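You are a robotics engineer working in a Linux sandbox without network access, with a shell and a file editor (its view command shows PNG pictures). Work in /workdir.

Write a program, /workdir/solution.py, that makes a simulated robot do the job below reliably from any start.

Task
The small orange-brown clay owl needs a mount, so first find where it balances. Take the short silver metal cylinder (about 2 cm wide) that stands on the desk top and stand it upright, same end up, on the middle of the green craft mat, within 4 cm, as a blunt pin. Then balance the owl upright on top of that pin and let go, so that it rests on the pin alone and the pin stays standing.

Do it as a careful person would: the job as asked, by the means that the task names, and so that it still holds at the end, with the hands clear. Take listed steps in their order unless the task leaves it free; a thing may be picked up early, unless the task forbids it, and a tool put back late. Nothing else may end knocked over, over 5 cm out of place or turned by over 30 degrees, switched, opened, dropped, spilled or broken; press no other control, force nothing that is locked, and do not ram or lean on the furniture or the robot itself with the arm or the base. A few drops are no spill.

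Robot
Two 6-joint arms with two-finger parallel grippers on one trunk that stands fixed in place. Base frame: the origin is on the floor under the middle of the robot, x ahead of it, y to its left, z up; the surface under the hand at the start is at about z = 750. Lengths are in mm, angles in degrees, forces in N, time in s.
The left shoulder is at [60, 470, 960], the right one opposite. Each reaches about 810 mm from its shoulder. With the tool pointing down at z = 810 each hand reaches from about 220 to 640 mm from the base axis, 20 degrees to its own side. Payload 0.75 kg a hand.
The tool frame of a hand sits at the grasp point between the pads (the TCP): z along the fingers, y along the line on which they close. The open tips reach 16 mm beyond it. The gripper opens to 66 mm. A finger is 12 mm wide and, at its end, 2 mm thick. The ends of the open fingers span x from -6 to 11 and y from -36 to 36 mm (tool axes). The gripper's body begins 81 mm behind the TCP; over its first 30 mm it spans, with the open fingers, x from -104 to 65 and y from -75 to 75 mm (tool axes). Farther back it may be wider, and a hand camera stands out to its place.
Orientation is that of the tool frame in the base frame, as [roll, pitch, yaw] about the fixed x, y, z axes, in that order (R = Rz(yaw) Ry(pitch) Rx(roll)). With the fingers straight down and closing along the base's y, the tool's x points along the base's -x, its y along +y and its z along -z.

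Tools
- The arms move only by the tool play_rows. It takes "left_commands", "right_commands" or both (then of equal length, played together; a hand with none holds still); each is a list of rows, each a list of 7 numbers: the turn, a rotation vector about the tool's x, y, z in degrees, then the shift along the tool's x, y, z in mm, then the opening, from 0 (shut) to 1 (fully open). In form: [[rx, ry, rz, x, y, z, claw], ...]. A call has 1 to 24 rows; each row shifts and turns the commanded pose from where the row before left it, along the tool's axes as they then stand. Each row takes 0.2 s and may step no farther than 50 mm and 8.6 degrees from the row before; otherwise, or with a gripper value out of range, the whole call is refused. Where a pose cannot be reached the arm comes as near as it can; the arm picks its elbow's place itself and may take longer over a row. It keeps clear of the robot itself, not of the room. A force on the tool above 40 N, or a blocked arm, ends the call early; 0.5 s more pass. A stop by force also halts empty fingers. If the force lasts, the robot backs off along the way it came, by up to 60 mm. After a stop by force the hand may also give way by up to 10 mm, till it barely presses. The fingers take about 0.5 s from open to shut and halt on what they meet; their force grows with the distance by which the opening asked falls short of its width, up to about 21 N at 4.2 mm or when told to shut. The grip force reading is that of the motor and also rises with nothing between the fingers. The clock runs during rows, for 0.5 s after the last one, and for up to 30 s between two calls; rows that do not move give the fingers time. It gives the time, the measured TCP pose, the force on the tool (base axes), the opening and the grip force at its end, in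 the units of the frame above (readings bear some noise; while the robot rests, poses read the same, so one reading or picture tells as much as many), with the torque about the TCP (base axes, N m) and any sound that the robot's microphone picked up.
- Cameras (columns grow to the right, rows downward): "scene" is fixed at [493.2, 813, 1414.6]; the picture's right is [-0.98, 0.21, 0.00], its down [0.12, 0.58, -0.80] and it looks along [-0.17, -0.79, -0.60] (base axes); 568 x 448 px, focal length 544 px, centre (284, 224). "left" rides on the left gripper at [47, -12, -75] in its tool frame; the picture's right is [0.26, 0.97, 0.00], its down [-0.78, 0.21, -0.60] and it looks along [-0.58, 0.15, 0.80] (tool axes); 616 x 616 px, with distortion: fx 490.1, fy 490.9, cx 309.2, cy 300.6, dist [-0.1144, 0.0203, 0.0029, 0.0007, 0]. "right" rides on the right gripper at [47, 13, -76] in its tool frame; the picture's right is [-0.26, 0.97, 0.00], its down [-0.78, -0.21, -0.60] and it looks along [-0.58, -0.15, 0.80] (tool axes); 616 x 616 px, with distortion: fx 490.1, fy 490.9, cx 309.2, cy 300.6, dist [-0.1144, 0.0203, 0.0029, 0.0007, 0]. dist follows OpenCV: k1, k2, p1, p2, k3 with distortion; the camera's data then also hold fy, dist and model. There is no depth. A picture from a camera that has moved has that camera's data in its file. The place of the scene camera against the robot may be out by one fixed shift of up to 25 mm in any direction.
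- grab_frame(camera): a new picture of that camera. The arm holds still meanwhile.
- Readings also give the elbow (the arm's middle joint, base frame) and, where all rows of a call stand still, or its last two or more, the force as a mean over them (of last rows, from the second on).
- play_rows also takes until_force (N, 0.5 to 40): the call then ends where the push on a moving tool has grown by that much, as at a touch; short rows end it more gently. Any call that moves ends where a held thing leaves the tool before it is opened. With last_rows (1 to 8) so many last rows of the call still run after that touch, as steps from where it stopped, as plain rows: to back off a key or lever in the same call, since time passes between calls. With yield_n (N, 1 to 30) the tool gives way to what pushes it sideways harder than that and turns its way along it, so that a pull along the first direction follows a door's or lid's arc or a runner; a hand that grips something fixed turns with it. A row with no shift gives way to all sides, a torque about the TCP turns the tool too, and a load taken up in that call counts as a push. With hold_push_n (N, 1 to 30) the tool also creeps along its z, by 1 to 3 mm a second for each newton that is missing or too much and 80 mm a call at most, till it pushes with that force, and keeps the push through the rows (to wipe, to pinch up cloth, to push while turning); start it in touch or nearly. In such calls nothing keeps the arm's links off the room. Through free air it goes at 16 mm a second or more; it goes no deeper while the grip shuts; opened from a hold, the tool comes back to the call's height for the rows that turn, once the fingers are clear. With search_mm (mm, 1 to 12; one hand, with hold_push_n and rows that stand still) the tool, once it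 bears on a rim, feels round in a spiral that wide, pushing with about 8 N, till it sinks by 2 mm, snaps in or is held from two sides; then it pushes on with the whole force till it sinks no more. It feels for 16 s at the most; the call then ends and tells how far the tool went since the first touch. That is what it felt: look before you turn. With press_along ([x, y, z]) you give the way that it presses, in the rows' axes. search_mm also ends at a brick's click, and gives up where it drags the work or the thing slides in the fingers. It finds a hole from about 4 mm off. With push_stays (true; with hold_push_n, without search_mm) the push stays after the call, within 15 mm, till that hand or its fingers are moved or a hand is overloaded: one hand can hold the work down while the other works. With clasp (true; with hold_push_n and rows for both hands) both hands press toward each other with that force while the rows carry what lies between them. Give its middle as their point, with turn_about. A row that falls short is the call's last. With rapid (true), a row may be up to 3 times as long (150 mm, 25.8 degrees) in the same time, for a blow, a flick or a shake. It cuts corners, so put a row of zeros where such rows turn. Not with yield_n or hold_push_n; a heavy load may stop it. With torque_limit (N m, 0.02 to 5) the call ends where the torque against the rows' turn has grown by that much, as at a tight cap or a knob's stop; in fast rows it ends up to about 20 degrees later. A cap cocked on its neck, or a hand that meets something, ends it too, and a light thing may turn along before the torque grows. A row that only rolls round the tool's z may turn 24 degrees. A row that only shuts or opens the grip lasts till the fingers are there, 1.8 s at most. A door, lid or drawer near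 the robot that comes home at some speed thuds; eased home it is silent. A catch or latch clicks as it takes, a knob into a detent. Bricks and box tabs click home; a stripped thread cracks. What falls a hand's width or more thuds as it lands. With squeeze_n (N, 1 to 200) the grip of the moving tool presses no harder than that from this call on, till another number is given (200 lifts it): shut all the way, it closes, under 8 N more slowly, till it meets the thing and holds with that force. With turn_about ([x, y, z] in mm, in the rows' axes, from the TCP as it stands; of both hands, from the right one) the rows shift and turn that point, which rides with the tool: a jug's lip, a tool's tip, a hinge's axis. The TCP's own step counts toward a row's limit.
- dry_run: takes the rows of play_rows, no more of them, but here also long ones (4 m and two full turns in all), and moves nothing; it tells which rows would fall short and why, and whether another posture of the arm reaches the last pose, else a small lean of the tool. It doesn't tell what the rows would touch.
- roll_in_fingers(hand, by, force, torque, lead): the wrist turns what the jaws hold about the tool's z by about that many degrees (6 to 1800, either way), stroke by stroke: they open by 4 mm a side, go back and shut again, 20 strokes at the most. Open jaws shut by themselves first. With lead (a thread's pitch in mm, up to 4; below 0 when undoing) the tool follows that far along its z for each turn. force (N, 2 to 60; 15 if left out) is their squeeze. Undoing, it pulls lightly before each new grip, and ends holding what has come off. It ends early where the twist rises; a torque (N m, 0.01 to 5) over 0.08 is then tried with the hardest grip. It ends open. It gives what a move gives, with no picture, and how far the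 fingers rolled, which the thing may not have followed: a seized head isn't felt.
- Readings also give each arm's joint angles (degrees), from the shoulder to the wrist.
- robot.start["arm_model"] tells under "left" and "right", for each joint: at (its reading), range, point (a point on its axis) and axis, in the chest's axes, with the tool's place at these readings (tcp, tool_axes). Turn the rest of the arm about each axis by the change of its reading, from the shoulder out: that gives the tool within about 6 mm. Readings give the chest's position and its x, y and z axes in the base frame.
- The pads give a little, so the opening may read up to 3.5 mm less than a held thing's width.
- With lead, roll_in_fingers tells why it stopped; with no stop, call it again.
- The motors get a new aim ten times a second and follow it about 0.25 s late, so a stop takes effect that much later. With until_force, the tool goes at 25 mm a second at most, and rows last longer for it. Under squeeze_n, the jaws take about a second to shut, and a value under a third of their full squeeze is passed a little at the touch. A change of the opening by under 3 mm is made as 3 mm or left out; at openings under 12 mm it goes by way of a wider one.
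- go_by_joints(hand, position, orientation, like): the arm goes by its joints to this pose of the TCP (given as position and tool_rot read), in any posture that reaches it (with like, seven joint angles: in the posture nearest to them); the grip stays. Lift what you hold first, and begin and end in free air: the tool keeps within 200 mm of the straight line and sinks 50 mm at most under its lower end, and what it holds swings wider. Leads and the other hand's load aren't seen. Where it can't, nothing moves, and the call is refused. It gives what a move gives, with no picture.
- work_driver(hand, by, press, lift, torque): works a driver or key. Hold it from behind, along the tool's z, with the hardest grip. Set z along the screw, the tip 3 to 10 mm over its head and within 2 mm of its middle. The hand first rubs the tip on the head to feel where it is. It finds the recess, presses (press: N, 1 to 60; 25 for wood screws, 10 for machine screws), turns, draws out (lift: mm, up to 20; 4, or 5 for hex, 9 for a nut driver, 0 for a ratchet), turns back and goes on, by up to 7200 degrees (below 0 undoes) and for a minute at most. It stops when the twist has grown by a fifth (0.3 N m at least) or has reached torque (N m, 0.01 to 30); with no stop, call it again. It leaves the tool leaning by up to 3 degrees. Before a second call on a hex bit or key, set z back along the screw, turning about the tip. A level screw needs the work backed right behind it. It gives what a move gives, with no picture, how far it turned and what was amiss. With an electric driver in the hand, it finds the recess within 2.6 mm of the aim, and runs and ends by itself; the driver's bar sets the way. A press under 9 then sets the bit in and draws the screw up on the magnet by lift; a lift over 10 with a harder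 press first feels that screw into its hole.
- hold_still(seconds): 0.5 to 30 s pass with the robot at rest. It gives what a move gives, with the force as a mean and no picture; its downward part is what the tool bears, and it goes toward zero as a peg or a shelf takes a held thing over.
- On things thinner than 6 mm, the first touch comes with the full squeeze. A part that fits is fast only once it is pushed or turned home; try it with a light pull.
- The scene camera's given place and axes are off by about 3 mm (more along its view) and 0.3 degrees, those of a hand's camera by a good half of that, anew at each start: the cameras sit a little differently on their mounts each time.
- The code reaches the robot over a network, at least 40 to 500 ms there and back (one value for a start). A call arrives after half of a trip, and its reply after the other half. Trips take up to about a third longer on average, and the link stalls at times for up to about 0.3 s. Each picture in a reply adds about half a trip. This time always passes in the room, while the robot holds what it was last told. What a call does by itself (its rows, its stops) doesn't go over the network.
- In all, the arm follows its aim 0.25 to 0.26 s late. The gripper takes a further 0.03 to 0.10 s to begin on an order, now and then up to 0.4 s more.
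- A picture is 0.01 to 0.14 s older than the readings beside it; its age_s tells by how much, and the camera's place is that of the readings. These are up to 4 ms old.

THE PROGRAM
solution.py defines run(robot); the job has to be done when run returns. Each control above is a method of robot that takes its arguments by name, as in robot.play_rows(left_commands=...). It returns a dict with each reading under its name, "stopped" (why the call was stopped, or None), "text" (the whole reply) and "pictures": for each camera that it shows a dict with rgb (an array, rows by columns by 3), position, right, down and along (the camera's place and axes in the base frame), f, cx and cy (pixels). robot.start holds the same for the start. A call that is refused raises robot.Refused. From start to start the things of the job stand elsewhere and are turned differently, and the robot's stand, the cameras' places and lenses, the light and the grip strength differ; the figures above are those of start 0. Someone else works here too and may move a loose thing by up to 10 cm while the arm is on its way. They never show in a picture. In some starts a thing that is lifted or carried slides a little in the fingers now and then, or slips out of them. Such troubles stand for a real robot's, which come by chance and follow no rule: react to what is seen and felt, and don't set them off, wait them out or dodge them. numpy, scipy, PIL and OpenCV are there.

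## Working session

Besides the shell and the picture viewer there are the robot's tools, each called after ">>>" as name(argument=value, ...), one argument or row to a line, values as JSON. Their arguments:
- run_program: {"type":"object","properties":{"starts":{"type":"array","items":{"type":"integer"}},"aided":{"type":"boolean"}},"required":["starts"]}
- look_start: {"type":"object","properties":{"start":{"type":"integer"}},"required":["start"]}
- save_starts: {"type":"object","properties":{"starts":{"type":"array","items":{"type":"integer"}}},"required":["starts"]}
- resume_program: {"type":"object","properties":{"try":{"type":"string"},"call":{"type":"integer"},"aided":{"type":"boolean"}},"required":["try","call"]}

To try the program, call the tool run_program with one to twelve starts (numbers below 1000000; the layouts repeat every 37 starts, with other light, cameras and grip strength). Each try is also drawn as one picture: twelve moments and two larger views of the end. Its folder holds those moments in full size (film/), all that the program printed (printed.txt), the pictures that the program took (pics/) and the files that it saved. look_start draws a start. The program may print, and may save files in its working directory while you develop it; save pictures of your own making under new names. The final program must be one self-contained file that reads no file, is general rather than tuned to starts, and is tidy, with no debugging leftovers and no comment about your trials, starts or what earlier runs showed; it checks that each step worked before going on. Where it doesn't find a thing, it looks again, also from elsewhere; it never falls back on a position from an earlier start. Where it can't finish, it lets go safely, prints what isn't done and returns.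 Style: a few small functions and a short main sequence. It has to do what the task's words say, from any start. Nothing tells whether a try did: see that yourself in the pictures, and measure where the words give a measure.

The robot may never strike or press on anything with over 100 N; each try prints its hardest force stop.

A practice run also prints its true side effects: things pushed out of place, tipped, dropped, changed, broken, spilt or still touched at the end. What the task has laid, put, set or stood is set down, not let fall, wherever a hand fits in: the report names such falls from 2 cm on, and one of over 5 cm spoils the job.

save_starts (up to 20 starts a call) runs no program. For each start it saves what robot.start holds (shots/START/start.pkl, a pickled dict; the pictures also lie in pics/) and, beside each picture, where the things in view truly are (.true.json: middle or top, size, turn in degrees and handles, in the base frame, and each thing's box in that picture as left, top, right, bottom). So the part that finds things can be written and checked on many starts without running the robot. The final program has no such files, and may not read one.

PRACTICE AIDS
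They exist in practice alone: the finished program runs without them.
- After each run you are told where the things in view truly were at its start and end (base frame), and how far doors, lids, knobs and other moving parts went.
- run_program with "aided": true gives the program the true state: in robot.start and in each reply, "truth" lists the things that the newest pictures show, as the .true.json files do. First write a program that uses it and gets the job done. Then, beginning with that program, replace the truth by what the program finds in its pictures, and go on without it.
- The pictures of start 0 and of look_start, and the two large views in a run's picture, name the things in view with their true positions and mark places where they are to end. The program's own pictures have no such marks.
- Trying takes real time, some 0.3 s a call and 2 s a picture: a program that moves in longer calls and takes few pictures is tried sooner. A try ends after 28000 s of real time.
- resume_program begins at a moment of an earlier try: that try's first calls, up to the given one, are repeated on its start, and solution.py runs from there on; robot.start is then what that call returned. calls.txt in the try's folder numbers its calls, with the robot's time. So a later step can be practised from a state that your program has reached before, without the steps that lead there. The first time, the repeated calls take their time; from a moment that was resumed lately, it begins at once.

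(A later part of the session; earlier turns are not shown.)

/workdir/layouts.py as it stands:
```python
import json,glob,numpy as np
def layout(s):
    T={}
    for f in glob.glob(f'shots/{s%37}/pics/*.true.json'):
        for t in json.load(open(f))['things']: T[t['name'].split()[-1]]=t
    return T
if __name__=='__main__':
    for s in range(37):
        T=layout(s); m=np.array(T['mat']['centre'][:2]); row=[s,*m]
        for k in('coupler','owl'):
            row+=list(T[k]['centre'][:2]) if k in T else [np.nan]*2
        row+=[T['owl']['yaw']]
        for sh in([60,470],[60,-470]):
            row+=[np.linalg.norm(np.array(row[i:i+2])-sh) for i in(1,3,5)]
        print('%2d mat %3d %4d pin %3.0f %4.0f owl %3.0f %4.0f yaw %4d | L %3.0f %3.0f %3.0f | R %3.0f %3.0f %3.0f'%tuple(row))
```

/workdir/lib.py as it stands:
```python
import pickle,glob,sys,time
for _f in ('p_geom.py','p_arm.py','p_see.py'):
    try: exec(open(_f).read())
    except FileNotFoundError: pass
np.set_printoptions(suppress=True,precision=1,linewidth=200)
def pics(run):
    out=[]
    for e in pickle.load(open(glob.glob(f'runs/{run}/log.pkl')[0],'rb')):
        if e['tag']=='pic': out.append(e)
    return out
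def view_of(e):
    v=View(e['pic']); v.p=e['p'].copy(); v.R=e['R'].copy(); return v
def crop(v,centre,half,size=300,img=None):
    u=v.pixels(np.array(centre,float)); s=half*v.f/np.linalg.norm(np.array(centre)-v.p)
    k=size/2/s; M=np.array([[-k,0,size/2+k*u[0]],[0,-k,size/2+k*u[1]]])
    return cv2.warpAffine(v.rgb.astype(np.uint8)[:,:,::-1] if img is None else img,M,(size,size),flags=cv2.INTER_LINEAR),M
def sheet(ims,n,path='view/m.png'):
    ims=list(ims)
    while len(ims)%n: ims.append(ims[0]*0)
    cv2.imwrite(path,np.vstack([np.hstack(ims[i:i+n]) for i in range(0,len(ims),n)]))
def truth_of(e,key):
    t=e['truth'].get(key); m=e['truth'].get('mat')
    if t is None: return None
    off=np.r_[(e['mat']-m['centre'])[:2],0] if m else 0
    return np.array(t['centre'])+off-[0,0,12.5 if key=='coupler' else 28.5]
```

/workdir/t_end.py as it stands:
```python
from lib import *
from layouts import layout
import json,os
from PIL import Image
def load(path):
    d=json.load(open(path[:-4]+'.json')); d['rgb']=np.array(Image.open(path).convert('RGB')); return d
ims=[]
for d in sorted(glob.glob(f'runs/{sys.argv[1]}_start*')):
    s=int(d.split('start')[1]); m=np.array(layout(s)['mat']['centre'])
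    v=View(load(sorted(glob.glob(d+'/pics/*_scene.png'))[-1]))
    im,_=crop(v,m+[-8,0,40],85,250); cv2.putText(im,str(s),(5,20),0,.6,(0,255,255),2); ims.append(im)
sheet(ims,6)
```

View /workdir/view/m.png

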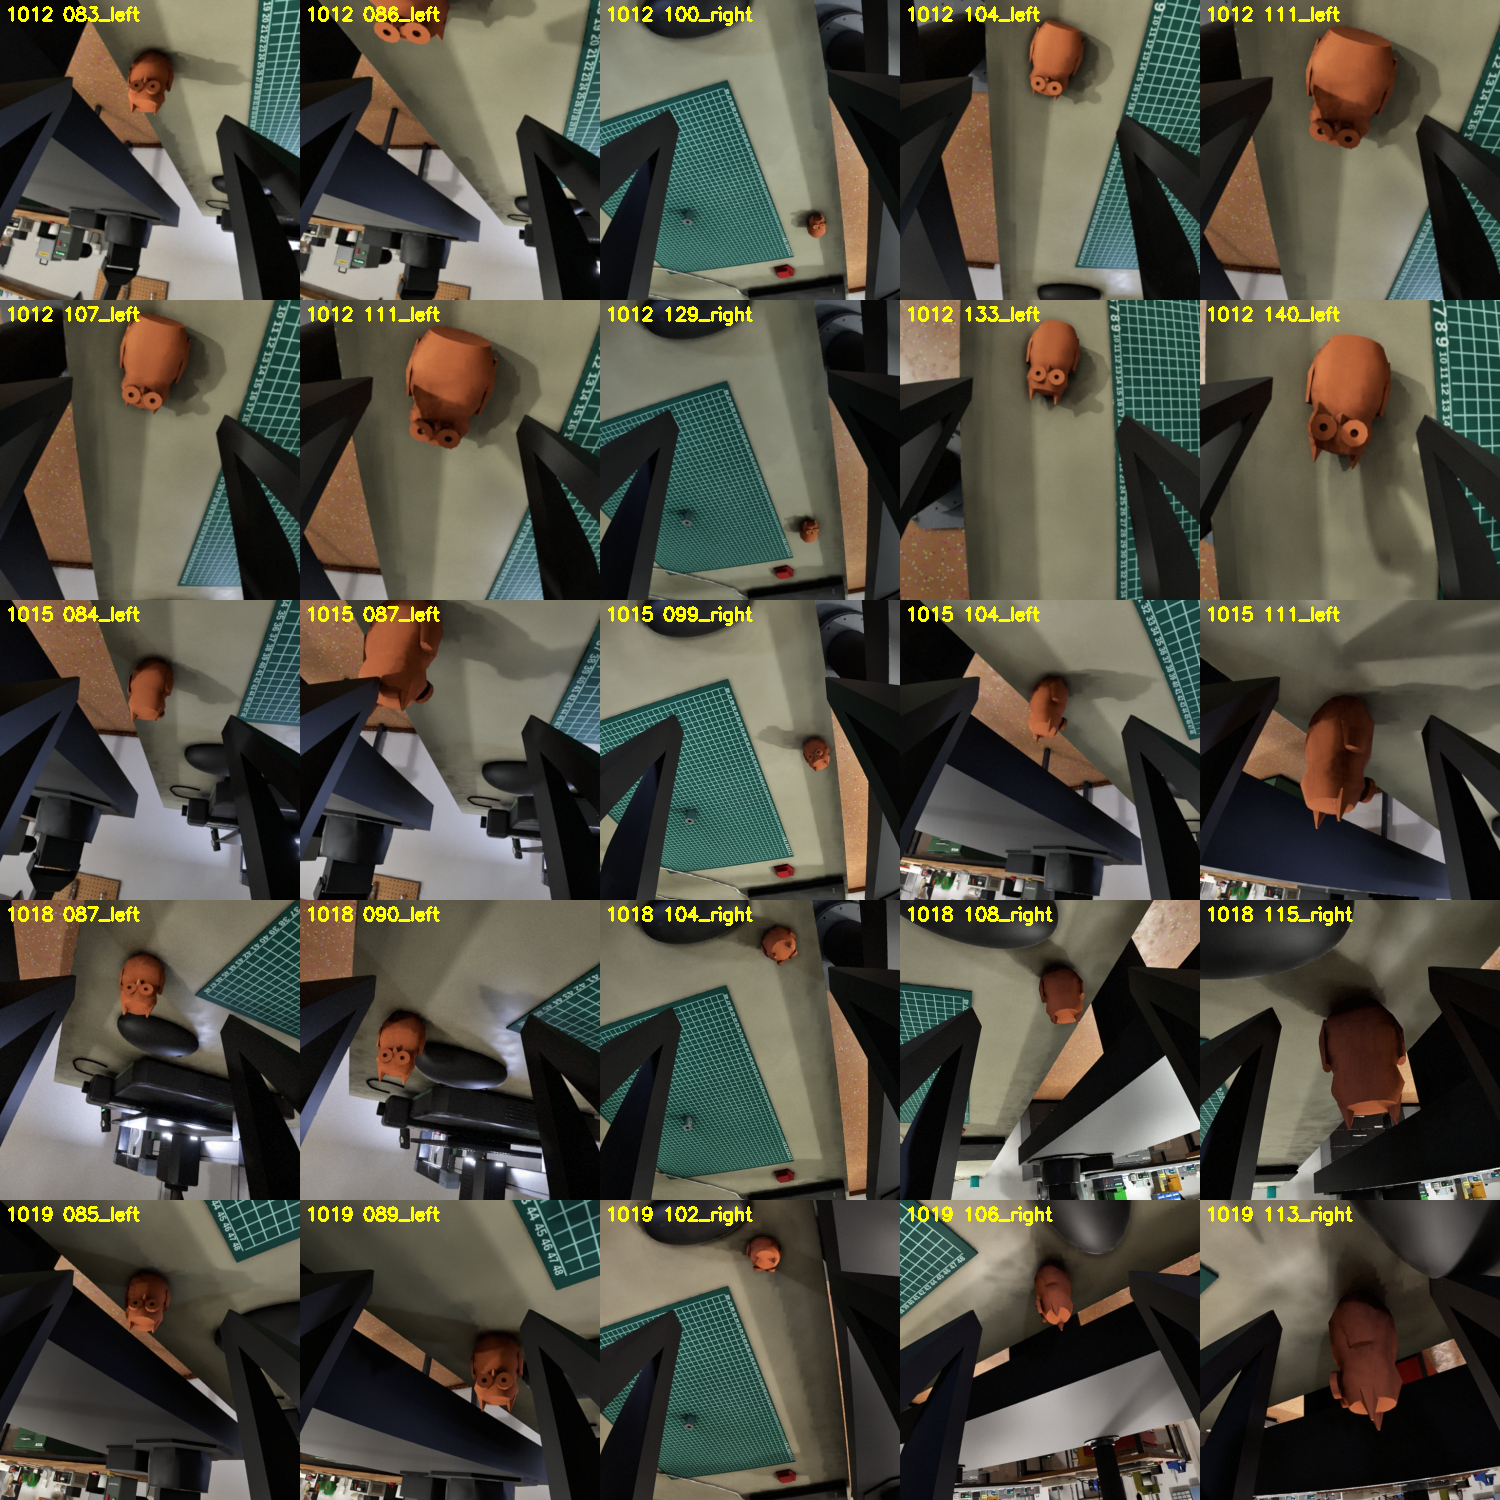

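>>> run_program(
  starts=[1024,1025,1026,1027,1028,1029,1030,1031,1032,1033,1034,1035],
)

```text
start 1024: the program ran to its end; ended at 177 s after 143 calls; force stops 0; side effects: none; picture: runs/042_start1024/film.png
truly, at the start (base frame, mm): shaft coupler middle [374.0, 93.0, 762.0], turned -4.0 degrees; green craft mat middle [595.0, -28.0, 751.0], turned -90.0 degrees; clay owl middle [317.0, -183.0, 778.0], turned 153.0 degrees; motor mount middle [449.0, 290.0, 758.0], turned -90.0 degrees; computer mouse middle [415.0, -378.0, 765.0], turned -96.0 degrees; filament tube middle [606.0, -444.0, 1097.0]
truly, at the end (base frame, mm): shaft coupler middle [589.0, -29.0, 764.0], turned -44.0 degrees; green craft mat middle [595.0, -28.0, 751.0], turned -90.0 degrees; clay owl middle [590.0, -27.0, 805.0], turned 71.0 degrees; computer mouse middle [415.0, -378.0, 765.0], turned -96.0 degrees; filament tube middle [606.0, -444.0, 1097.0]; motor mount middle [449.0, 290.0, 758.0], turned -90.0 degrees; belt tension knob middle [355.0, -637.0, 800.0], turned to 0.0 degrees (shut 0.0, open 360.0)
truly, parts that move: laptop lid turns from 0 (shut) to 115 (open) degrees: -0 at the start, -0 to -0 on the way, -0 at the end; belt tension knob turns from 0 (shut) to 360 (open) degrees: 0 at the start, 0 to 0 on the way, 0 at the end; desk printer print head slides from 0 (shut) to 140 (open) mm: 0 at the start, 0 to 0 on the way, 0 at the end; desk printer gantry slides from 0 (shut) to 240 (open) mm: -0 at the start, -0 to -0 on the way, -0 at the end; desk printer bed slides from 0 (shut) to 110 (open) mm: 0 at the start, 0 to 0 on the way, 0 at the end; green organiser box left clip turns from 0 (shut) to 80 (open) degrees: 0 at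 the start, 0 to 0 on the way, 0 at the end; green organiser box right clip turns from 0 (shut) to 80 (open) degrees: 0 at the start, 0 to 0 on the way, 0 at the end; green organiser box lid turns from 0 (shut) to 110 (open) degrees: -0 at the start, -0 to -0 on the way, -0 at the end
Done: the owl rests on the cylinder in the middle of the mat.

start 1025: the program ran to its end; ended at 182 s after 159 calls; force stops 0; side effects: none; picture: runs/042_start1025/film.png
truly, at the start (base frame, mm): shaft coupler middle [311.0, 132.0, 762.0], turned 48.0 degrees; green craft mat middle [545.0, -28.0, 751.0], turned -90.0 degrees; clay owl middle [331.0, -6.0, 778.0], turned -80.0 degrees; motor mount middle [399.0, 290.0, 758.0], turned -90.0 degrees; laptop lid middle [390.0, 570.0, 774.0], turned to -0.0 degrees (shut 0.0, open 115.0); laptop middle [390.0, 570.0, 758.0], turned -90.0 degrees
truly, at the end (base frame, mm): shaft coupler middle [539.0, -33.0, 764.0], turned 125.0 degrees; green craft mat middle [545.0, -28.0, 751.0], turned -90.0 degrees; clay owl middle [540.0, -33.0, 805.0], turned -138.0 degrees; computer mouse middle [365.0, -378.0, 765.0], turned -96.0 degrees; filament tube middle [556.0, -444.0, 1097.0]; motor mount middle [399.0, 290.0, 758.0], turned -90.0 degrees; laptop lid middle [390.0, 570.0, 774.0], turned to -0.0 degrees (shut 0.0, open 115.0); laptop middle [390.0, 570.0, 758.0], turned -90.0 degrees; belt tension knob middle [305.0, -637.0, 800.0], turned to 0.0 degrees (shut 0.0, open 360.0); desk printer print head middle [537.0, -604.0, 924.0], slid to 0.0 (shut 0.0, open 140.0); short black lead middle [289.0, -636.0, 752.0]
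truly, parts that move: laptop lid turns from 0 (shut) to 115 (open) degrees: -0 at the start, -0 to -0 on the way, -0 at the end; belt tension knob turns from 0 (shut) to 360 (open) degrees: 0 at the start, 0 to 0 on the way, 0 at the end; desk printer print head slides from 0 (shut) to 140 (open) mm: 0 at the start, 0 to 0 on the way, 0 at the end; desk printer gantry slides from 0 (shut) to 240 (open) mm: -0 at the start, -0 to -0 on the way, -0 at the end; desk printer bed slides from 0 (shut) to 110 (open) mm: 0 at the start, 0 to 0 on the way, 0 at the end; green organiser box right clip turns from 0 (shut) to 80 (open) degrees: 0 at the start, 0 to 0 on the way, 0 at the end; green organiser box lid turns from 0 (shut) to 110 (open) degrees: -0 at the start, -0 to -0 on the way, -0 at the end; laptop power button slides from 0 (shut) to 3 (open) mm: -0 at the start, -0 to -0 on the way, -0 at the end
Trouble: the cylinder is not where it was
Done: the owl rests on the cylinder in the middle of the mat.

start 1026: the program ran to its end; ended at 169 s after 164 calls; force stops 0; side effects: none; picture: runs/042_start1026/film.png
truly, at the start (base frame, mm): shaft coupler middle [348.0, 146.0, 762.0], turned -152.0 degrees; green craft mat middle [595.0, 72.0, 751.0], turned -90.0 degrees; clay owl middle [376.0, -64.0, 778.0], turned -89.0 degrees; motor mount middle [449.0, 390.0, 758.0], turned -90.0 degrees; computer mouse middle [415.0, -278.0, 765.0], turned -96.0 degrees; filament tube middle [606.0, -344.0, 1097.0]
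truly, at the end (base frame, mm): shaft coupler middle [587.0, 71.0, 764.0], turned -89.0 degrees; green craft mat middle [595.0, 72.0, 751.0], turned -90.0 degrees; clay owl middle [588.0, 70.0, 805.0], turned -57.0 degrees; filament tube middle [606.0, -344.0, 1097.0]; computer mouse middle [415.0, -278.0, 765.0], turned -96.0 degrees; belt tension knob middle [355.0, -537.0, 800.0], turned to 0.0 degrees (shut 0.0, open 360.0); motor mount middle [449.0, 390.0, 758.0], turned -90.0 degrees; short black lead middle [339.0, -536.0, 752.0]; desk printer print head middle [587.0, -504.0, 924.0], slid to 0.0 (shut 0.0, open 140.0)
truly, parts that move: belt tension knob turns from 0 (shut) to 360 (open) degrees: 0 at the start, 0 to 0 on the way, 0 at the end; desk printer print head slides from 0 (shut) to 140 (open) mm: 0 at the start, 0 to 0 on the way, 0 at the end; laptop lid turns from 0 (shut) to 115 (open) degrees: -0 at the start, -0 to -0 on the way, -0 at the end; desk printer gantry slides from 0 (shut) to 240 (open) mm: -0 at the start, -0 to -0 on the way, -0 at the end; desk printer bed slides from 0 (shut) to 110 (open) mm: 0 at the start, 0 to 0 on the way, 0 at the end; green organiser box left clip turns from 0 (shut) to 80 (open) degrees: 0 at the start, 0 to 0 on the way, 0 at the end; green organiser box right clip turns from 0 (shut) to 80 (open) degrees: 0 at the start, 0 to 0 on the way, 0 at the end; green organiser box lid turns from 0 (shut) to 110 (open) degrees: -0 at the start, -0 to -0 on the way, -0 at the end
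Trouble: the cylinder is not where it was
Done: the owl rests on the cylinder in the middle of the mat.

start 1027: the program ran to its end; ended at 163 s after 150 calls; force stops 0; side effects: none; picture: runs/042_start1027/film.png
truly, at the start (base frame, mm): shaft coupler middle [297.0, 108.0, 762.0], turned 144.0 degrees; green craft mat middle [545.0, -78.0, 751.0], turned -90.0 degrees; clay owl middle [272.0, -181.0, 778.0], turned -42.0 degrees; motor mount middle [399.0, 240.0, 758.0], turned -90.0 degrees; computer mouse middle [365.0, -428.0, 765.0], turned -96.0 degrees; filament tube middle [556.0, -494.0, 1097.0]; feeder tube middle [705.0, -435.0, 1129.0]
truly, at the end (base frame, mm): shaft coupler middle [536.0, -78.0, 764.0], turned 113.0 degrees; green craft mat middle [545.0, -78.0, 751.0], turned -90.0 degrees; clay owl middle [538.0, -78.0, 805.0], turned -142.0 degrees; computer mouse middle [365.0, -428.0, 765.0], turned -96.0 degrees; filament tube middle [556.0, -494.0, 1097.0]; motor mount middle [399.0, 240.0, 758.0], turned -90.0 degrees; laptop middle [390.0, 520.0, 758.0], turned -90.0 degrees; belt tension knob middle [305.0, -687.0, 800.0], turned to 0.0 degrees (shut 0.0, open 360.0)
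truly, parts that move: laptop lid turns from 0 (shut) to 115 (open) degrees: -0 at the start, -0 to -0 on the way, -0 at the end; belt tension knob turns from 0 (shut) to 360 (open) degrees: 0 at the start, 0 to 0 on the way, 0 at the end; desk printer print head slides from 0 (shut) to 140 (open) mm: 0 at the start, 0 to 0 on the way, 0 at the end; desk printer gantry slides from 0 (shut) to 240 (open) mm: -0 at the start, -0 to -0 on the way, -0 at the end; desk printer bed slides from 0 (shut) to 110 (open) mm: 0 at the start, 0 to 0 on the way, 0 at the end; green organiser box left clip turns from 0 (shut) to 80 (open) degrees: 0 at the start, 0 to 0 on the way, 0 at the end; blue spring clamp jaw turns from 0 (shut) to 38 (open) degrees: -0 at the start, -0 to -0 on the way, -0 at the end; green organiser box lid turns from 0 (shut) to 110 (open) degrees: -0 at the start, -0 to -0 on the way, -0 at the end
Done: the owl rests on the cylinder in the middle of the mat.

start 1028: the program ran to its end; ended at 196 s after 139 calls; force stops 0; side effects: none; picture: runs/042_start1028/film.png
truly, at the start (base frame, mm): shaft coupler middle [316.0, 170.0, 762.0], turned 127.0 degrees; green craft mat middle [545.0, 22.0, 751.0], turned -90.0 degrees; clay owl middle [272.0, -230.0, 778.0], turned 2.0 degrees; computer mouse middle [365.0, -328.0, 765.0], turned -96.0 degrees; filament tube middle [556.0, -394.0, 1097.0]; motor mount middle [399.0, 340.0, 758.0], turned -90.0 degrees; feeder tube middle [705.0, -335.0, 1129.0]
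truly, at the end (base frame, mm): shaft coupler middle [537.0, 20.0, 764.0], turned -165.0 degrees; green craft mat middle [545.0, 22.0, 751.0], turned -90.0 degrees; clay owl middle [538.0, 20.0, 805.0], turned -53.0 degrees; filament tube middle [556.0, -394.0, 1097.0]; computer mouse middle [365.0, -328.0, 765.0], turned -96.0 degrees; motor mount middle [399.0, 340.0, 758.0], turned -90.0 degrees; belt tension knob middle [305.0, -587.0, 800.0], turned to 0.0 degrees (shut 0.0, open 360.0); desk printer print head middle [537.0, -554.0, 924.0], slid to 0.0 (shut 0.0, open 140.0); short black lead middle [289.0, -586.0, 752.0]; laptop lid middle [390.0, 620.0, 774.0], turned to -0.0 degrees (shut 0.0, open 115.0); print head cable middle [596.0, -596.0, 1103.0]; desk printer gantry middle [591.0, -554.0, 896.0], slid to -0.0 (shut 0.0, open 240.0)
truly, parts that move: laptop lid turns from 0 (shut) to 115 (open) degrees: -0 at the start, -0 to -0 on the way, -0 at the end; belt tension knob turns from 0 (shut) to 360 (open) degrees: 0 at the start, 0 to 0 on the way, 0 at the end; desk printer print head slides from 0 (shut) to 140 (open) mm: 0 at the start, 0 to 0 on the way, 0 at the end; desk printer gantry slides from 0 (shut) to 240 (open) mm: -0 at the start, -0 to -0 on the way, -0 at the end; desk printer bed slides from 0 (shut) to 110 (open) mm: 0 at the start, 0 to 0 on the way, 0 at the end; green organiser box right clip turns from 0 (shut) to 80 (open) degrees: 0 at the start, 0 to 0 on the way, 0 at the end; green organiser box left clip turns from 0 (shut) to 80 (open) degrees: 0 at the start, 0 to 0 on the way, 0 at the end; blue spring clamp jaw turns from 0 (shut) to 38 (open) degrees: -0 at the start, -0 to -0 on the way, -0 at the end
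Done: the owl rests on the cylinder in the middle of the mat.

start 1029: the program ran to its end; ended at 182 s after 170 calls; force stops 0; side effects: none; picture: runs/042_start1029/film.png
truly, at the start (base frame, mm): shaft coupler middle [248.0, 142.0, 762.0], turned 27.0 degrees; green craft mat middle [545.0, 22.0, 751.0], turned -90.0 degrees; clay owl middle [300.0, -48.0, 778.0], turned -45.0 degrees; motor mount middle [399.0, 340.0, 758.0], turned -90.0 degrees; computer mouse middle [365.0, -328.0, 765.0], turned -96.0 degrees; filament tube middle [556.0, -394.0, 1097.0]
truly, at the end (base frame, mm): shaft coupler middle [540.0, 20.0, 764.0], turned 129.0 degrees; green craft mat middle [545.0, 22.0, 751.0], turned -90.0 degrees; clay owl middle [540.0, 18.0, 805.0], turned 21.0 degrees; filament tube middle [556.0, -394.0, 1097.0]; computer mouse middle [365.0, -328.0, 765.0], turned -96.0 degrees; motor mount middle [399.0, 340.0, 758.0], turned -90.0 degrees; desk printer print head middle [537.0, -554.0, 924.0], slid to 0.0 (shut 0.0, open 140.0); short black lead middle [289.0, -586.0, 752.0]; desk printer gantry middle [591.0, -554.0, 896.0], slid to -0.0 (shut 0.0, open 240.0); black build plate middle [530.0, -599.0, 854.0], turned -90.0 degrees; desk printer bed middle [538.0, -597.0, 846.0], slid to 0.0 (shut 0.0, open 110.0)
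truly, parts that move: laptop lid turns from 0 (shut) to 115 (open) degrees: -0 at the start, -0 to -0 on the way, -0 at the end; desk printer print head slides from 0 (shut) to 140 (open) mm: 0 at the start, 0 to 0 on the way, 0 at the end; desk printer gantry slides from 0 (shut) to 240 (open) mm: -0 at the start, -0 to -0 on the way, -0 at the end; belt tension knob turns from 0 (shut) to 360 (open) degrees: 0 at the start, 0 to 0 on the way, 0 at the end; desk printer bed slides from 0 (shut) to 110 (open) mm: 0 at the start, 0 to 0 on the way, 0 at the end; green organiser box right clip turns from 0 (shut) to 80 (open) degrees: 0 at the start, 0 to 0 on the way, 0 at the end; green organiser box lid turns from 0 (shut) to 110 (open) degrees: -0 at the start, -0 to -0 on the way, -0 at the end; green organiser box left clip turns from 0 (shut) to 80 (open) degrees: 0 at the start, 0 to 0 on the way, 0 at the end
Trouble: the cylinder is not where it was
Done: the owl rests on the cylinder in the middle of the mat.

start 1030: the program ran to its end; ended at 195 s after 162 calls; force stops 0; side effects: none; picture: runs/042_start1030/film.png
truly, at the start (base frame, mm): shaft coupler middle [255.0, 199.0, 762.0], turned 139.0 degrees; green craft mat middle [545.0, 22.0, 751.0], turned -90.0 degrees; clay owl middle [263.0, -195.0, 778.0], turned -105.0 degrees; motor mount middle [399.0, 340.0, 758.0], turned -90.0 degrees; computer mouse middle [365.0, -328.0, 765.0], turned -96.0 degrees; laptop lid middle [390.0, 620.0, 774.0], turned to -0.0 degrees (shut 0.0, open 115.0); laptop middle [390.0, 620.0, 758.0], turned -90.0 degrees; filament tube middle [556.0, -394.0, 1097.0]; usb hub middle [600.0, 580.0, 765.0], turned -90.0 degrees; usb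 cable middle [744.0, 374.0, 753.0]
truly, at the end (base frame, mm): shaft coupler middle [539.0, 19.0, 764.0], turned -165.0 degrees; green craft mat middle [545.0, 22.0, 751.0], turned -90.0 degrees; clay owl middle [540.0, 19.0, 805.0], turned 170.0 degrees; filament tube middle [556.0, -394.0, 1097.0]; computer mouse middle [365.0, -328.0, 765.0], turned -96.0 degrees; motor mount middle [399.0, 340.0, 758.0], turned -90.0 degrees; belt tension knob middle [305.0, -587.0, 800.0], turned to 0.0 degrees (shut 0.0, open 360.0); desk printer print head middle [537.0, -554.0, 924.0], slid to 0.0 (shut 0.0, open 140.0); short black lead middle [289.0, -586.0, 752.0]; desk printer gantry middle [591.0, -554.0, 896.0], slid to -0.0 (shut 0.0, open 240.0); black build plate middle [530.0, -599.0, 854.0], turned -90.0 degrees
truly, parts that move: laptop lid turns from 0 (shut) to 115 (open) degrees: -0 at the start, -0 to -0 on the way, -0 at the end; belt tension knob turns from 0 (shut) to 360 (open) degrees: 0 at the start, 0 to 0 on the way, 0 at the end; desk printer gantry slides from 0 (shut) to 240 (open) mm: -0 at the start, -0 to -0 on the way, -0 at the end; desk printer bed slides from 0 (shut) to 110 (open) mm: 0 at the start, 0 to 0 on the way, 0 at the end; desk printer print head slides from 0 (shut) to 140 (open) mm: 0 at the start, 0 to 0 on the way, 0 at the end; green organiser box right clip turns from 0 (shut) to 80 (open) degrees: 0 at the start, 0 to 0 on the way, 0 at the end; green organiser box lid turns from 0 (shut) to 110 (open) degrees: -0 at the start, -0 to -0 on the way, -0 at the end; green organiser box left clip turns from 0 (shut) to 80 (open) degrees: 0 at the start, 0 to 0 on the way, 0 at the end
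Trouble: the cylinder is not between the fingers
Done: the owl rests on the cylinder in the middle of the mat.

start 1031: the program ran to its end; ended at 139 s after 136 calls; force stops 0; side effects: none; picture: runs/042_start1031/film.png
truly, at the start (base frame, mm): shaft coupler middle [311.0, 64.0, 762.0], turned 40.0 degrees; green craft mat middle [545.0, -28.0, 751.0], turned -90.0 degrees; clay owl middle [252.0, -135.0, 778.0], turned -158.0 degrees; computer mouse middle [365.0, -378.0, 765.0], turned -96.0 degrees; motor mount middle [399.0, 290.0, 758.0], turned -90.0 degrees; filament tube middle [556.0, -444.0, 1097.0]; feeder tube middle [705.0, -385.0, 1129.0]
truly, at the end (base frame, mm): shaft coupler middle [537.0, -28.0, 764.0], turned -33.0 degrees; green craft mat middle [545.0, -28.0, 751.0], turned -90.0 degrees; clay owl middle [537.0, -28.0, 805.0], turned 134.0 degrees; filament tube middle [556.0, -444.0, 1097.0]; computer mouse middle [365.0, -378.0, 765.0], turned -96.0 degrees; motor mount middle [399.0, 290.0, 758.0], turned -90.0 degrees; laptop lid middle [390.0, 570.0, 774.0], turned to -0.0 degrees (shut 0.0, open 115.0); laptop middle [390.0, 570.0, 758.0], turned -90.0 degrees; desk printer print head middle [537.0, -604.0, 924.0], slid to 0.0 (shut 0.0, open 140.0); short black lead middle [289.0, -636.0, 752.0]
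truly, parts that move: laptop lid turns from 0 (shut) to 115 (open) degrees: -0 at the start, -0 to -0 on the way, -0 at the end; desk printer print head slides from 0 (shut) to 140 (open) mm: 0 at the start, 0 to 0 on the way, 0 at the end; desk printer gantry slides from 0 (shut) to 240 (open) mm: -0 at the start, -0 to -0 on the way, -0 at the end; desk printer bed slides from 0 (shut) to 110 (open) mm: 0 at the start, 0 to 0 on the way, 0 at the end; green organiser box left clip turns from 0 (shut) to 80 (open) degrees: 0 at the start, 0 to 0 on the way, 0 at the end; green organiser box right clip turns from 0 (shut) to 80 (open) degrees: 0 at the start, 0 to 0 on the way, 0 at the end; blue spring clamp jaw turns from 0 (shut) to 38 (open) degrees: -0 at the start, -0 to -0 on the way, -0 at the end; green organiser box lid turns from 0 (shut) to 110 (open) degrees: -0 at the start, -0 to -0 on the way, -0 at the end
Done: the owl rests on the cylinder in the middle of the mat.

start 1032: the program ran to its end; ended at 148 s after 142 calls; force stops 0; side effects: none; picture: runs/042_start1032/film.png
truly, at the start (base frame, mm): shaft coupler middle [306.0, 66.0, 762.0], turned 35.0 degrees; green craft mat middle [545.0, 22.0, 751.0], turned -90.0 degrees; clay owl middle [299.0, 12.0, 778.0], turned -63.0 degrees; motor mount middle [399.0, 340.0, 758.0], turned -90.0 degrees; computer mouse middle [365.0, -328.0, 765.0], turned -96.0 degrees; filament tube middle [556.0, -394.0, 1097.0]; usb stick middle [600.0, 580.0, 803.0], turned -90.0 degrees; usb cable middle [744.0, 374.0, 753.0]; laptop lid middle [390.0, 620.0, 774.0], turned to -0.0 degrees (shut 0.0, open 115.0); usb hub middle [600.0, 580.0, 765.0], turned -90.0 degrees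; laptop middle [390.0, 620.0, 758.0], turned -90.0 degrees; feeder tube middle [705.0, -335.0, 1129.0]
truly, at the end (base frame, mm): shaft coupler middle [537.0, 19.0, 764.0], turned 92.0 degrees; green craft mat middle [545.0, 22.0, 751.0], turned -90.0 degrees; clay owl middle [538.0, 17.0, 805.0], turned 25.0 degrees; filament tube middle [556.0, -394.0, 1097.0]; computer mouse middle [365.0, -328.0, 765.0], turned -96.0 degrees; motor mount middle [399.0, 340.0, 758.0], turned -90.0 degrees; short black lead middle [289.0, -586.0, 752.0]; desk printer gantry middle [591.0, -554.0, 896.0], slid to -0.0 (shut 0.0, open 240.0); black build plate middle [530.0, -599.0, 854.0], turned -90.0 degrees; desk printer bed middle [538.0, -597.0, 846.0], slid to 0.0 (shut 0.0, open 110.0); laptop lid middle [390.0, 620.0, 774.0], turned to -0.0 degrees (shut 0.0, open 115.0)
truly, parts that move: laptop lid turns from 0 (shut) to 115 (open) degrees: -0 at the start, -0 to -0 on the way, -0 at the end; desk printer gantry slides from 0 (shut) to 240 (open) mm: -0 at the start, -0 to -0 on the way, -0 at the end; desk printer bed slides from 0 (shut) to 110 (open) mm: 0 at the start, 0 to 0 on the way, 0 at the end; belt tension knob turns from 0 (shut) to 360 (open) degrees: 0 at the start, 0 to 0 on the way, 0 at the end; desk printer print head slides from 0 (shut) to 140 (open) mm: 0 at the start, 0 to 0 on the way, 0 at the end; green organiser box left clip turns from 0 (shut) to 80 (open) degrees: 0 at the start, 0 to 0 on the way, 0 at the end; green organiser box right clip turns from 0 (shut) to 80 (open) degrees: 0 at the start, 0 to 0 on the way, 0 at the end; green organiser box lid turns from 0 (shut) to 110 (open) degrees: -0 at the start, -0 to -0 on the way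, -0 at the end
Done: the owl rests on the cylinder in the middle of the mat.

start 1033: the program ran to its end; ended at 148 s after 157 calls; force stops 0; side effects: none; picture: runs/042_start1033/film.png
truly, at the start (base frame, mm): shaft coupler middle [215.0, 63.0, 762.0], turned 30.0 degrees; green craft mat middle [495.0, 72.0, 751.0], turned -90.0 degrees; clay owl middle [238.0, -30.0, 778.0], turned 75.0 degrees; computer mouse middle [315.0, -278.0, 765.0], turned -96.0 degrees; filament tube middle [506.0, -344.0, 1097.0]; motor mount middle [349.0, 390.0, 758.0], turned -90.0 degrees; feeder tube middle [655.0, -285.0, 1129.0]
truly, at the end (base frame, mm): shaft coupler middle [488.0, 71.0, 764.0], turned 128.0 degrees; green craft mat middle [495.0, 72.0, 751.0], turned -90.0 degrees; clay owl middle [489.0, 70.0, 805.0], turned 170.0 degrees; filament tube middle [506.0, -344.0, 1097.0]; computer mouse middle [315.0, -278.0, 765.0], turned -96.0 degrees; desk printer print head middle [487.0, -504.0, 924.0], slid to 0.0 (shut 0.0, open 140.0); belt tension knob middle [255.0, -537.0, 800.0], turned to 0.0 degrees (shut 0.0, open 360.0); motor mount middle [349.0, 390.0, 758.0], turned -90.0 degrees; print head cable middle [546.0, -547.0, 1103.0]; short black lead middle [239.0, -536.0, 752.0]; desk printer gantry middle [541.0, -504.0, 896.0], slid to -0.0 (shut 0.0, open 240.0); black build plate middle [480.0, -549.0, 854.0], turned -90.0 degrees; desk printer bed middle [488.0, -547.0, 846.0], slid to 0.0 (shut 0.0, open 110.0); feeder tube middle [655.0, -285.0, 1129.0]
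truly, parts that move: desk printer print head slides from 0 (shut) to 140 (open) mm: 0 at the start, 0 to 0 on the way, 0 at the end; belt tension knob turns from 0 (shut) to 360 (open) degrees: 0 at the start, 0 to 0 on the way, 0 at the end; desk printer gantry slides from 0 (shut) to 240 (open) mm: -0 at the start, -0 to -0 on the way, -0 at the end; desk printer bed slides from 0 (shut) to 110 (open) mm: 0 at the start, 0 to 0 on the way, 0 at the end; laptop lid turns from 0 (shut) to 115 (open) degrees: -0 at the start, -0 to -0 on the way, -0 at the end; green organiser box right clip turns from 0 (shut) to 80 (open) degrees: 0 at the start, 0 to 0 on the way, 0 at the end; green organiser box left clip turns from 0 (shut) to 80 (open) degrees: 0 at the start, 0 to 0 on the way, 0 at the end; blue spring clamp jaw turns from 0 (shut) to 38 (open) degrees: -0 at the start, -0 to -0 on the way, -0 at the end
Done: the owl rests on the cylinder in the middle of the mat.

start 1034: the program ran to its end; ended at 143 s after 139 calls; force stops 0; side effects: none; picture: runs/042_start1034/film.png
truly, at the start (base frame, mm): shaft coupler middle [263.0, 100.0, 762.0], turned 134.0 degrees; green craft mat middle [495.0, 72.0, 751.0], turned -90.0 degrees; clay owl middle [277.0, -85.0, 778.0], turned 149.0 degrees; computer mouse middle [315.0, -278.0, 765.0], turned -96.0 degrees; filament tube middle [506.0, -344.0, 1097.0]; motor mount middle [349.0, 390.0, 758.0], turned -90.0 degrees
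truly, at the end (base frame, mm): shaft coupler middle [488.0, 68.0, 764.0], turned -139.0 degrees; green craft mat middle [495.0, 72.0, 751.0], turned -90.0 degrees; clay owl middle [488.0, 68.0, 805.0], turned -153.0 degrees; filament tube middle [506.0, -344.0, 1097.0]; desk printer print head middle [487.0, -504.0, 924.0], slid to 0.0 (shut 0.0, open 140.0); belt tension knob middle [255.0, -537.0, 800.0], turned to 0.0 degrees (shut 0.0, open 360.0); computer mouse middle [315.0, -278.0, 765.0], turned -96.0 degrees; motor mount middle [349.0, 390.0, 758.0], turned -90.0 degrees; short black lead middle [239.0, -536.0, 752.0]; desk printer gantry middle [541.0, -504.0, 896.0], slid to -0.0 (shut 0.0, open 240.0); black build plate middle [480.0, -549.0, 854.0], turned -90.0 degrees; desk printer bed middle [488.0, -546.0, 846.0], slid to 0.0 (shut 0.0, open 110.0); feeder tube middle [655.0, -285.0, 1129.0]
truly, parts that move: desk printer gantry slides from 0 (shut) to 240 (open) mm: -0 at the start, -0 to -0 on the way, -0 at the end; desk printer bed slides from 0 (shut) to 110 (open) mm: 0 at the start, 0 to 0 on the way, 0 at the end; laptop lid turns from 0 (shut) to 115 (open) degrees: -0 at the start, -0 to -0 on the way, -0 at the end; belt tension knob turns from 0 (shut) to 360 (open) degrees: 0 at the start, 0 to 0 on the way, 0 at the end; desk printer print head slides from 0 (shut) to 140 (open) mm: 0 at the start, 0 to 0 on the way, 0 at the end; green organiser box left clip turns from 0 (shut) to 80 (open) degrees: 0 at the start, 0 to 0 on the way, 0 at the end; blue spring clamp jaw turns from 0 (shut) to 38 (open) degrees: -0 at the start, -0 to -0 on the way, -0 at the end; green organiser box right clip turns from 0 (shut) to 80 (open) degrees: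 0 at the start, 0 to 0 on the way, 0 at the end
Done: the owl rests on the cylinder in the middle of the mat.

start 1035: the program ran to its end; ended at 136 s after 148 calls; force stops 0; side effects: none; picture: runs/042_start1035/film.png
truly, at the start (base frame, mm): shaft coupler middle [238.0, 63.0, 762.0], turned -158.0 degrees; green craft mat middle [545.0, -78.0, 751.0], turned -90.0 degrees; clay owl middle [257.0, -167.0, 778.0], turned -124.0 degrees; motor mount middle [399.0, 240.0, 758.0], turned -90.0 degrees; computer mouse middle [365.0, -428.0, 765.0], turned -96.0 degrees; filament tube middle [556.0, -494.0, 1097.0]
truly, at the end (base frame, mm): shaft coupler middle [536.0, -80.0, 764.0], turned 121.0 degrees; green craft mat middle [545.0, -78.0, 751.0], turned -90.0 degrees; clay owl middle [536.0, -79.0, 805.0], turned 145.0 degrees; filament tube middle [556.0, -494.0, 1097.0]; computer mouse middle [365.0, -428.0, 765.0], turned -96.0 degrees; motor mount middle [399.0, 240.0, 758.0], turned -90.0 degrees; laptop lid middle [390.0, 520.0, 774.0], turned to -0.0 degrees (shut 0.0, open 115.0); belt tension knob middle [305.0, -687.0, 800.0], turned to 0.0 degrees (shut 0.0, open 360.0)
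truly, parts that move: laptop lid turns from 0 (shut) to 115 (open) degrees: -0 at the start, -0 to -0 on the way, -0 at the end; belt tension knob turns from 0 (shut) to 360 (open) degrees: 0 at the start, 0 to 0 on the way, 0 at the end; desk printer print head slides from 0 (shut) to 140 (open) mm: 0 at the start, 0 to 0 on the way, 0 at the end; desk printer gantry slides from 0 (shut) to 240 (open) mm: -0 at the start, -0 to -0 on the way, -0 at the end; desk printer bed slides from 0 (shut) to 110 (open) mm: 0 at the start, 0 to 0 on the way, 0 at the end; green organiser box right clip turns from 0 (shut) to 80 (open) degrees: 0 at the start, 0 to 0 on the way, 0 at the end; green organiser box left clip turns from 0 (shut) to 80 (open) degrees: 0 at the start, 0 to 0 on the way, 0 at the end; blue spring clamp jaw turns from 0 (shut) to 38 (open) degrees: -0 at the start, -0 to -0 on the way, -0 at the end
Done: the owl rests on the cylinder in the middle of the mat.
```

```bash
cd /workdir && cmp solution.py bak/final_a.py && echo same && wc -l solution.py && python3 t_end.py 042; ls view | head -30; cat t_ev.py | head -60
```

```text
same
919 solution.py
m.png
m1.png
m2.png
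from lib import *
from PIL import Image
import os
ims=[]
for s in sys.argv[2:]:
    d=f'runs/{sys.argv[1]}_start{s}/pics'; fs=sorted(glob.glob(d+'/*.png'))
    sc=[i for i,f in enumerate(fs) if 'scene' in f]
    part=[fs[sc[1]+1]]+fs[sc[2]-2:sc[2]]+[fs[sc[2]+1]]
    for f in part:
        im=cv2.resize(cv2.imread(f),(330,330),interpolation=cv2.INTER_AREA); cv2.putText(im,s+' '+os.path.basename(f)[:-4],(5,20),0,.6,(0,255,255),2); ims.append(im)
sheet(ims,4)
```

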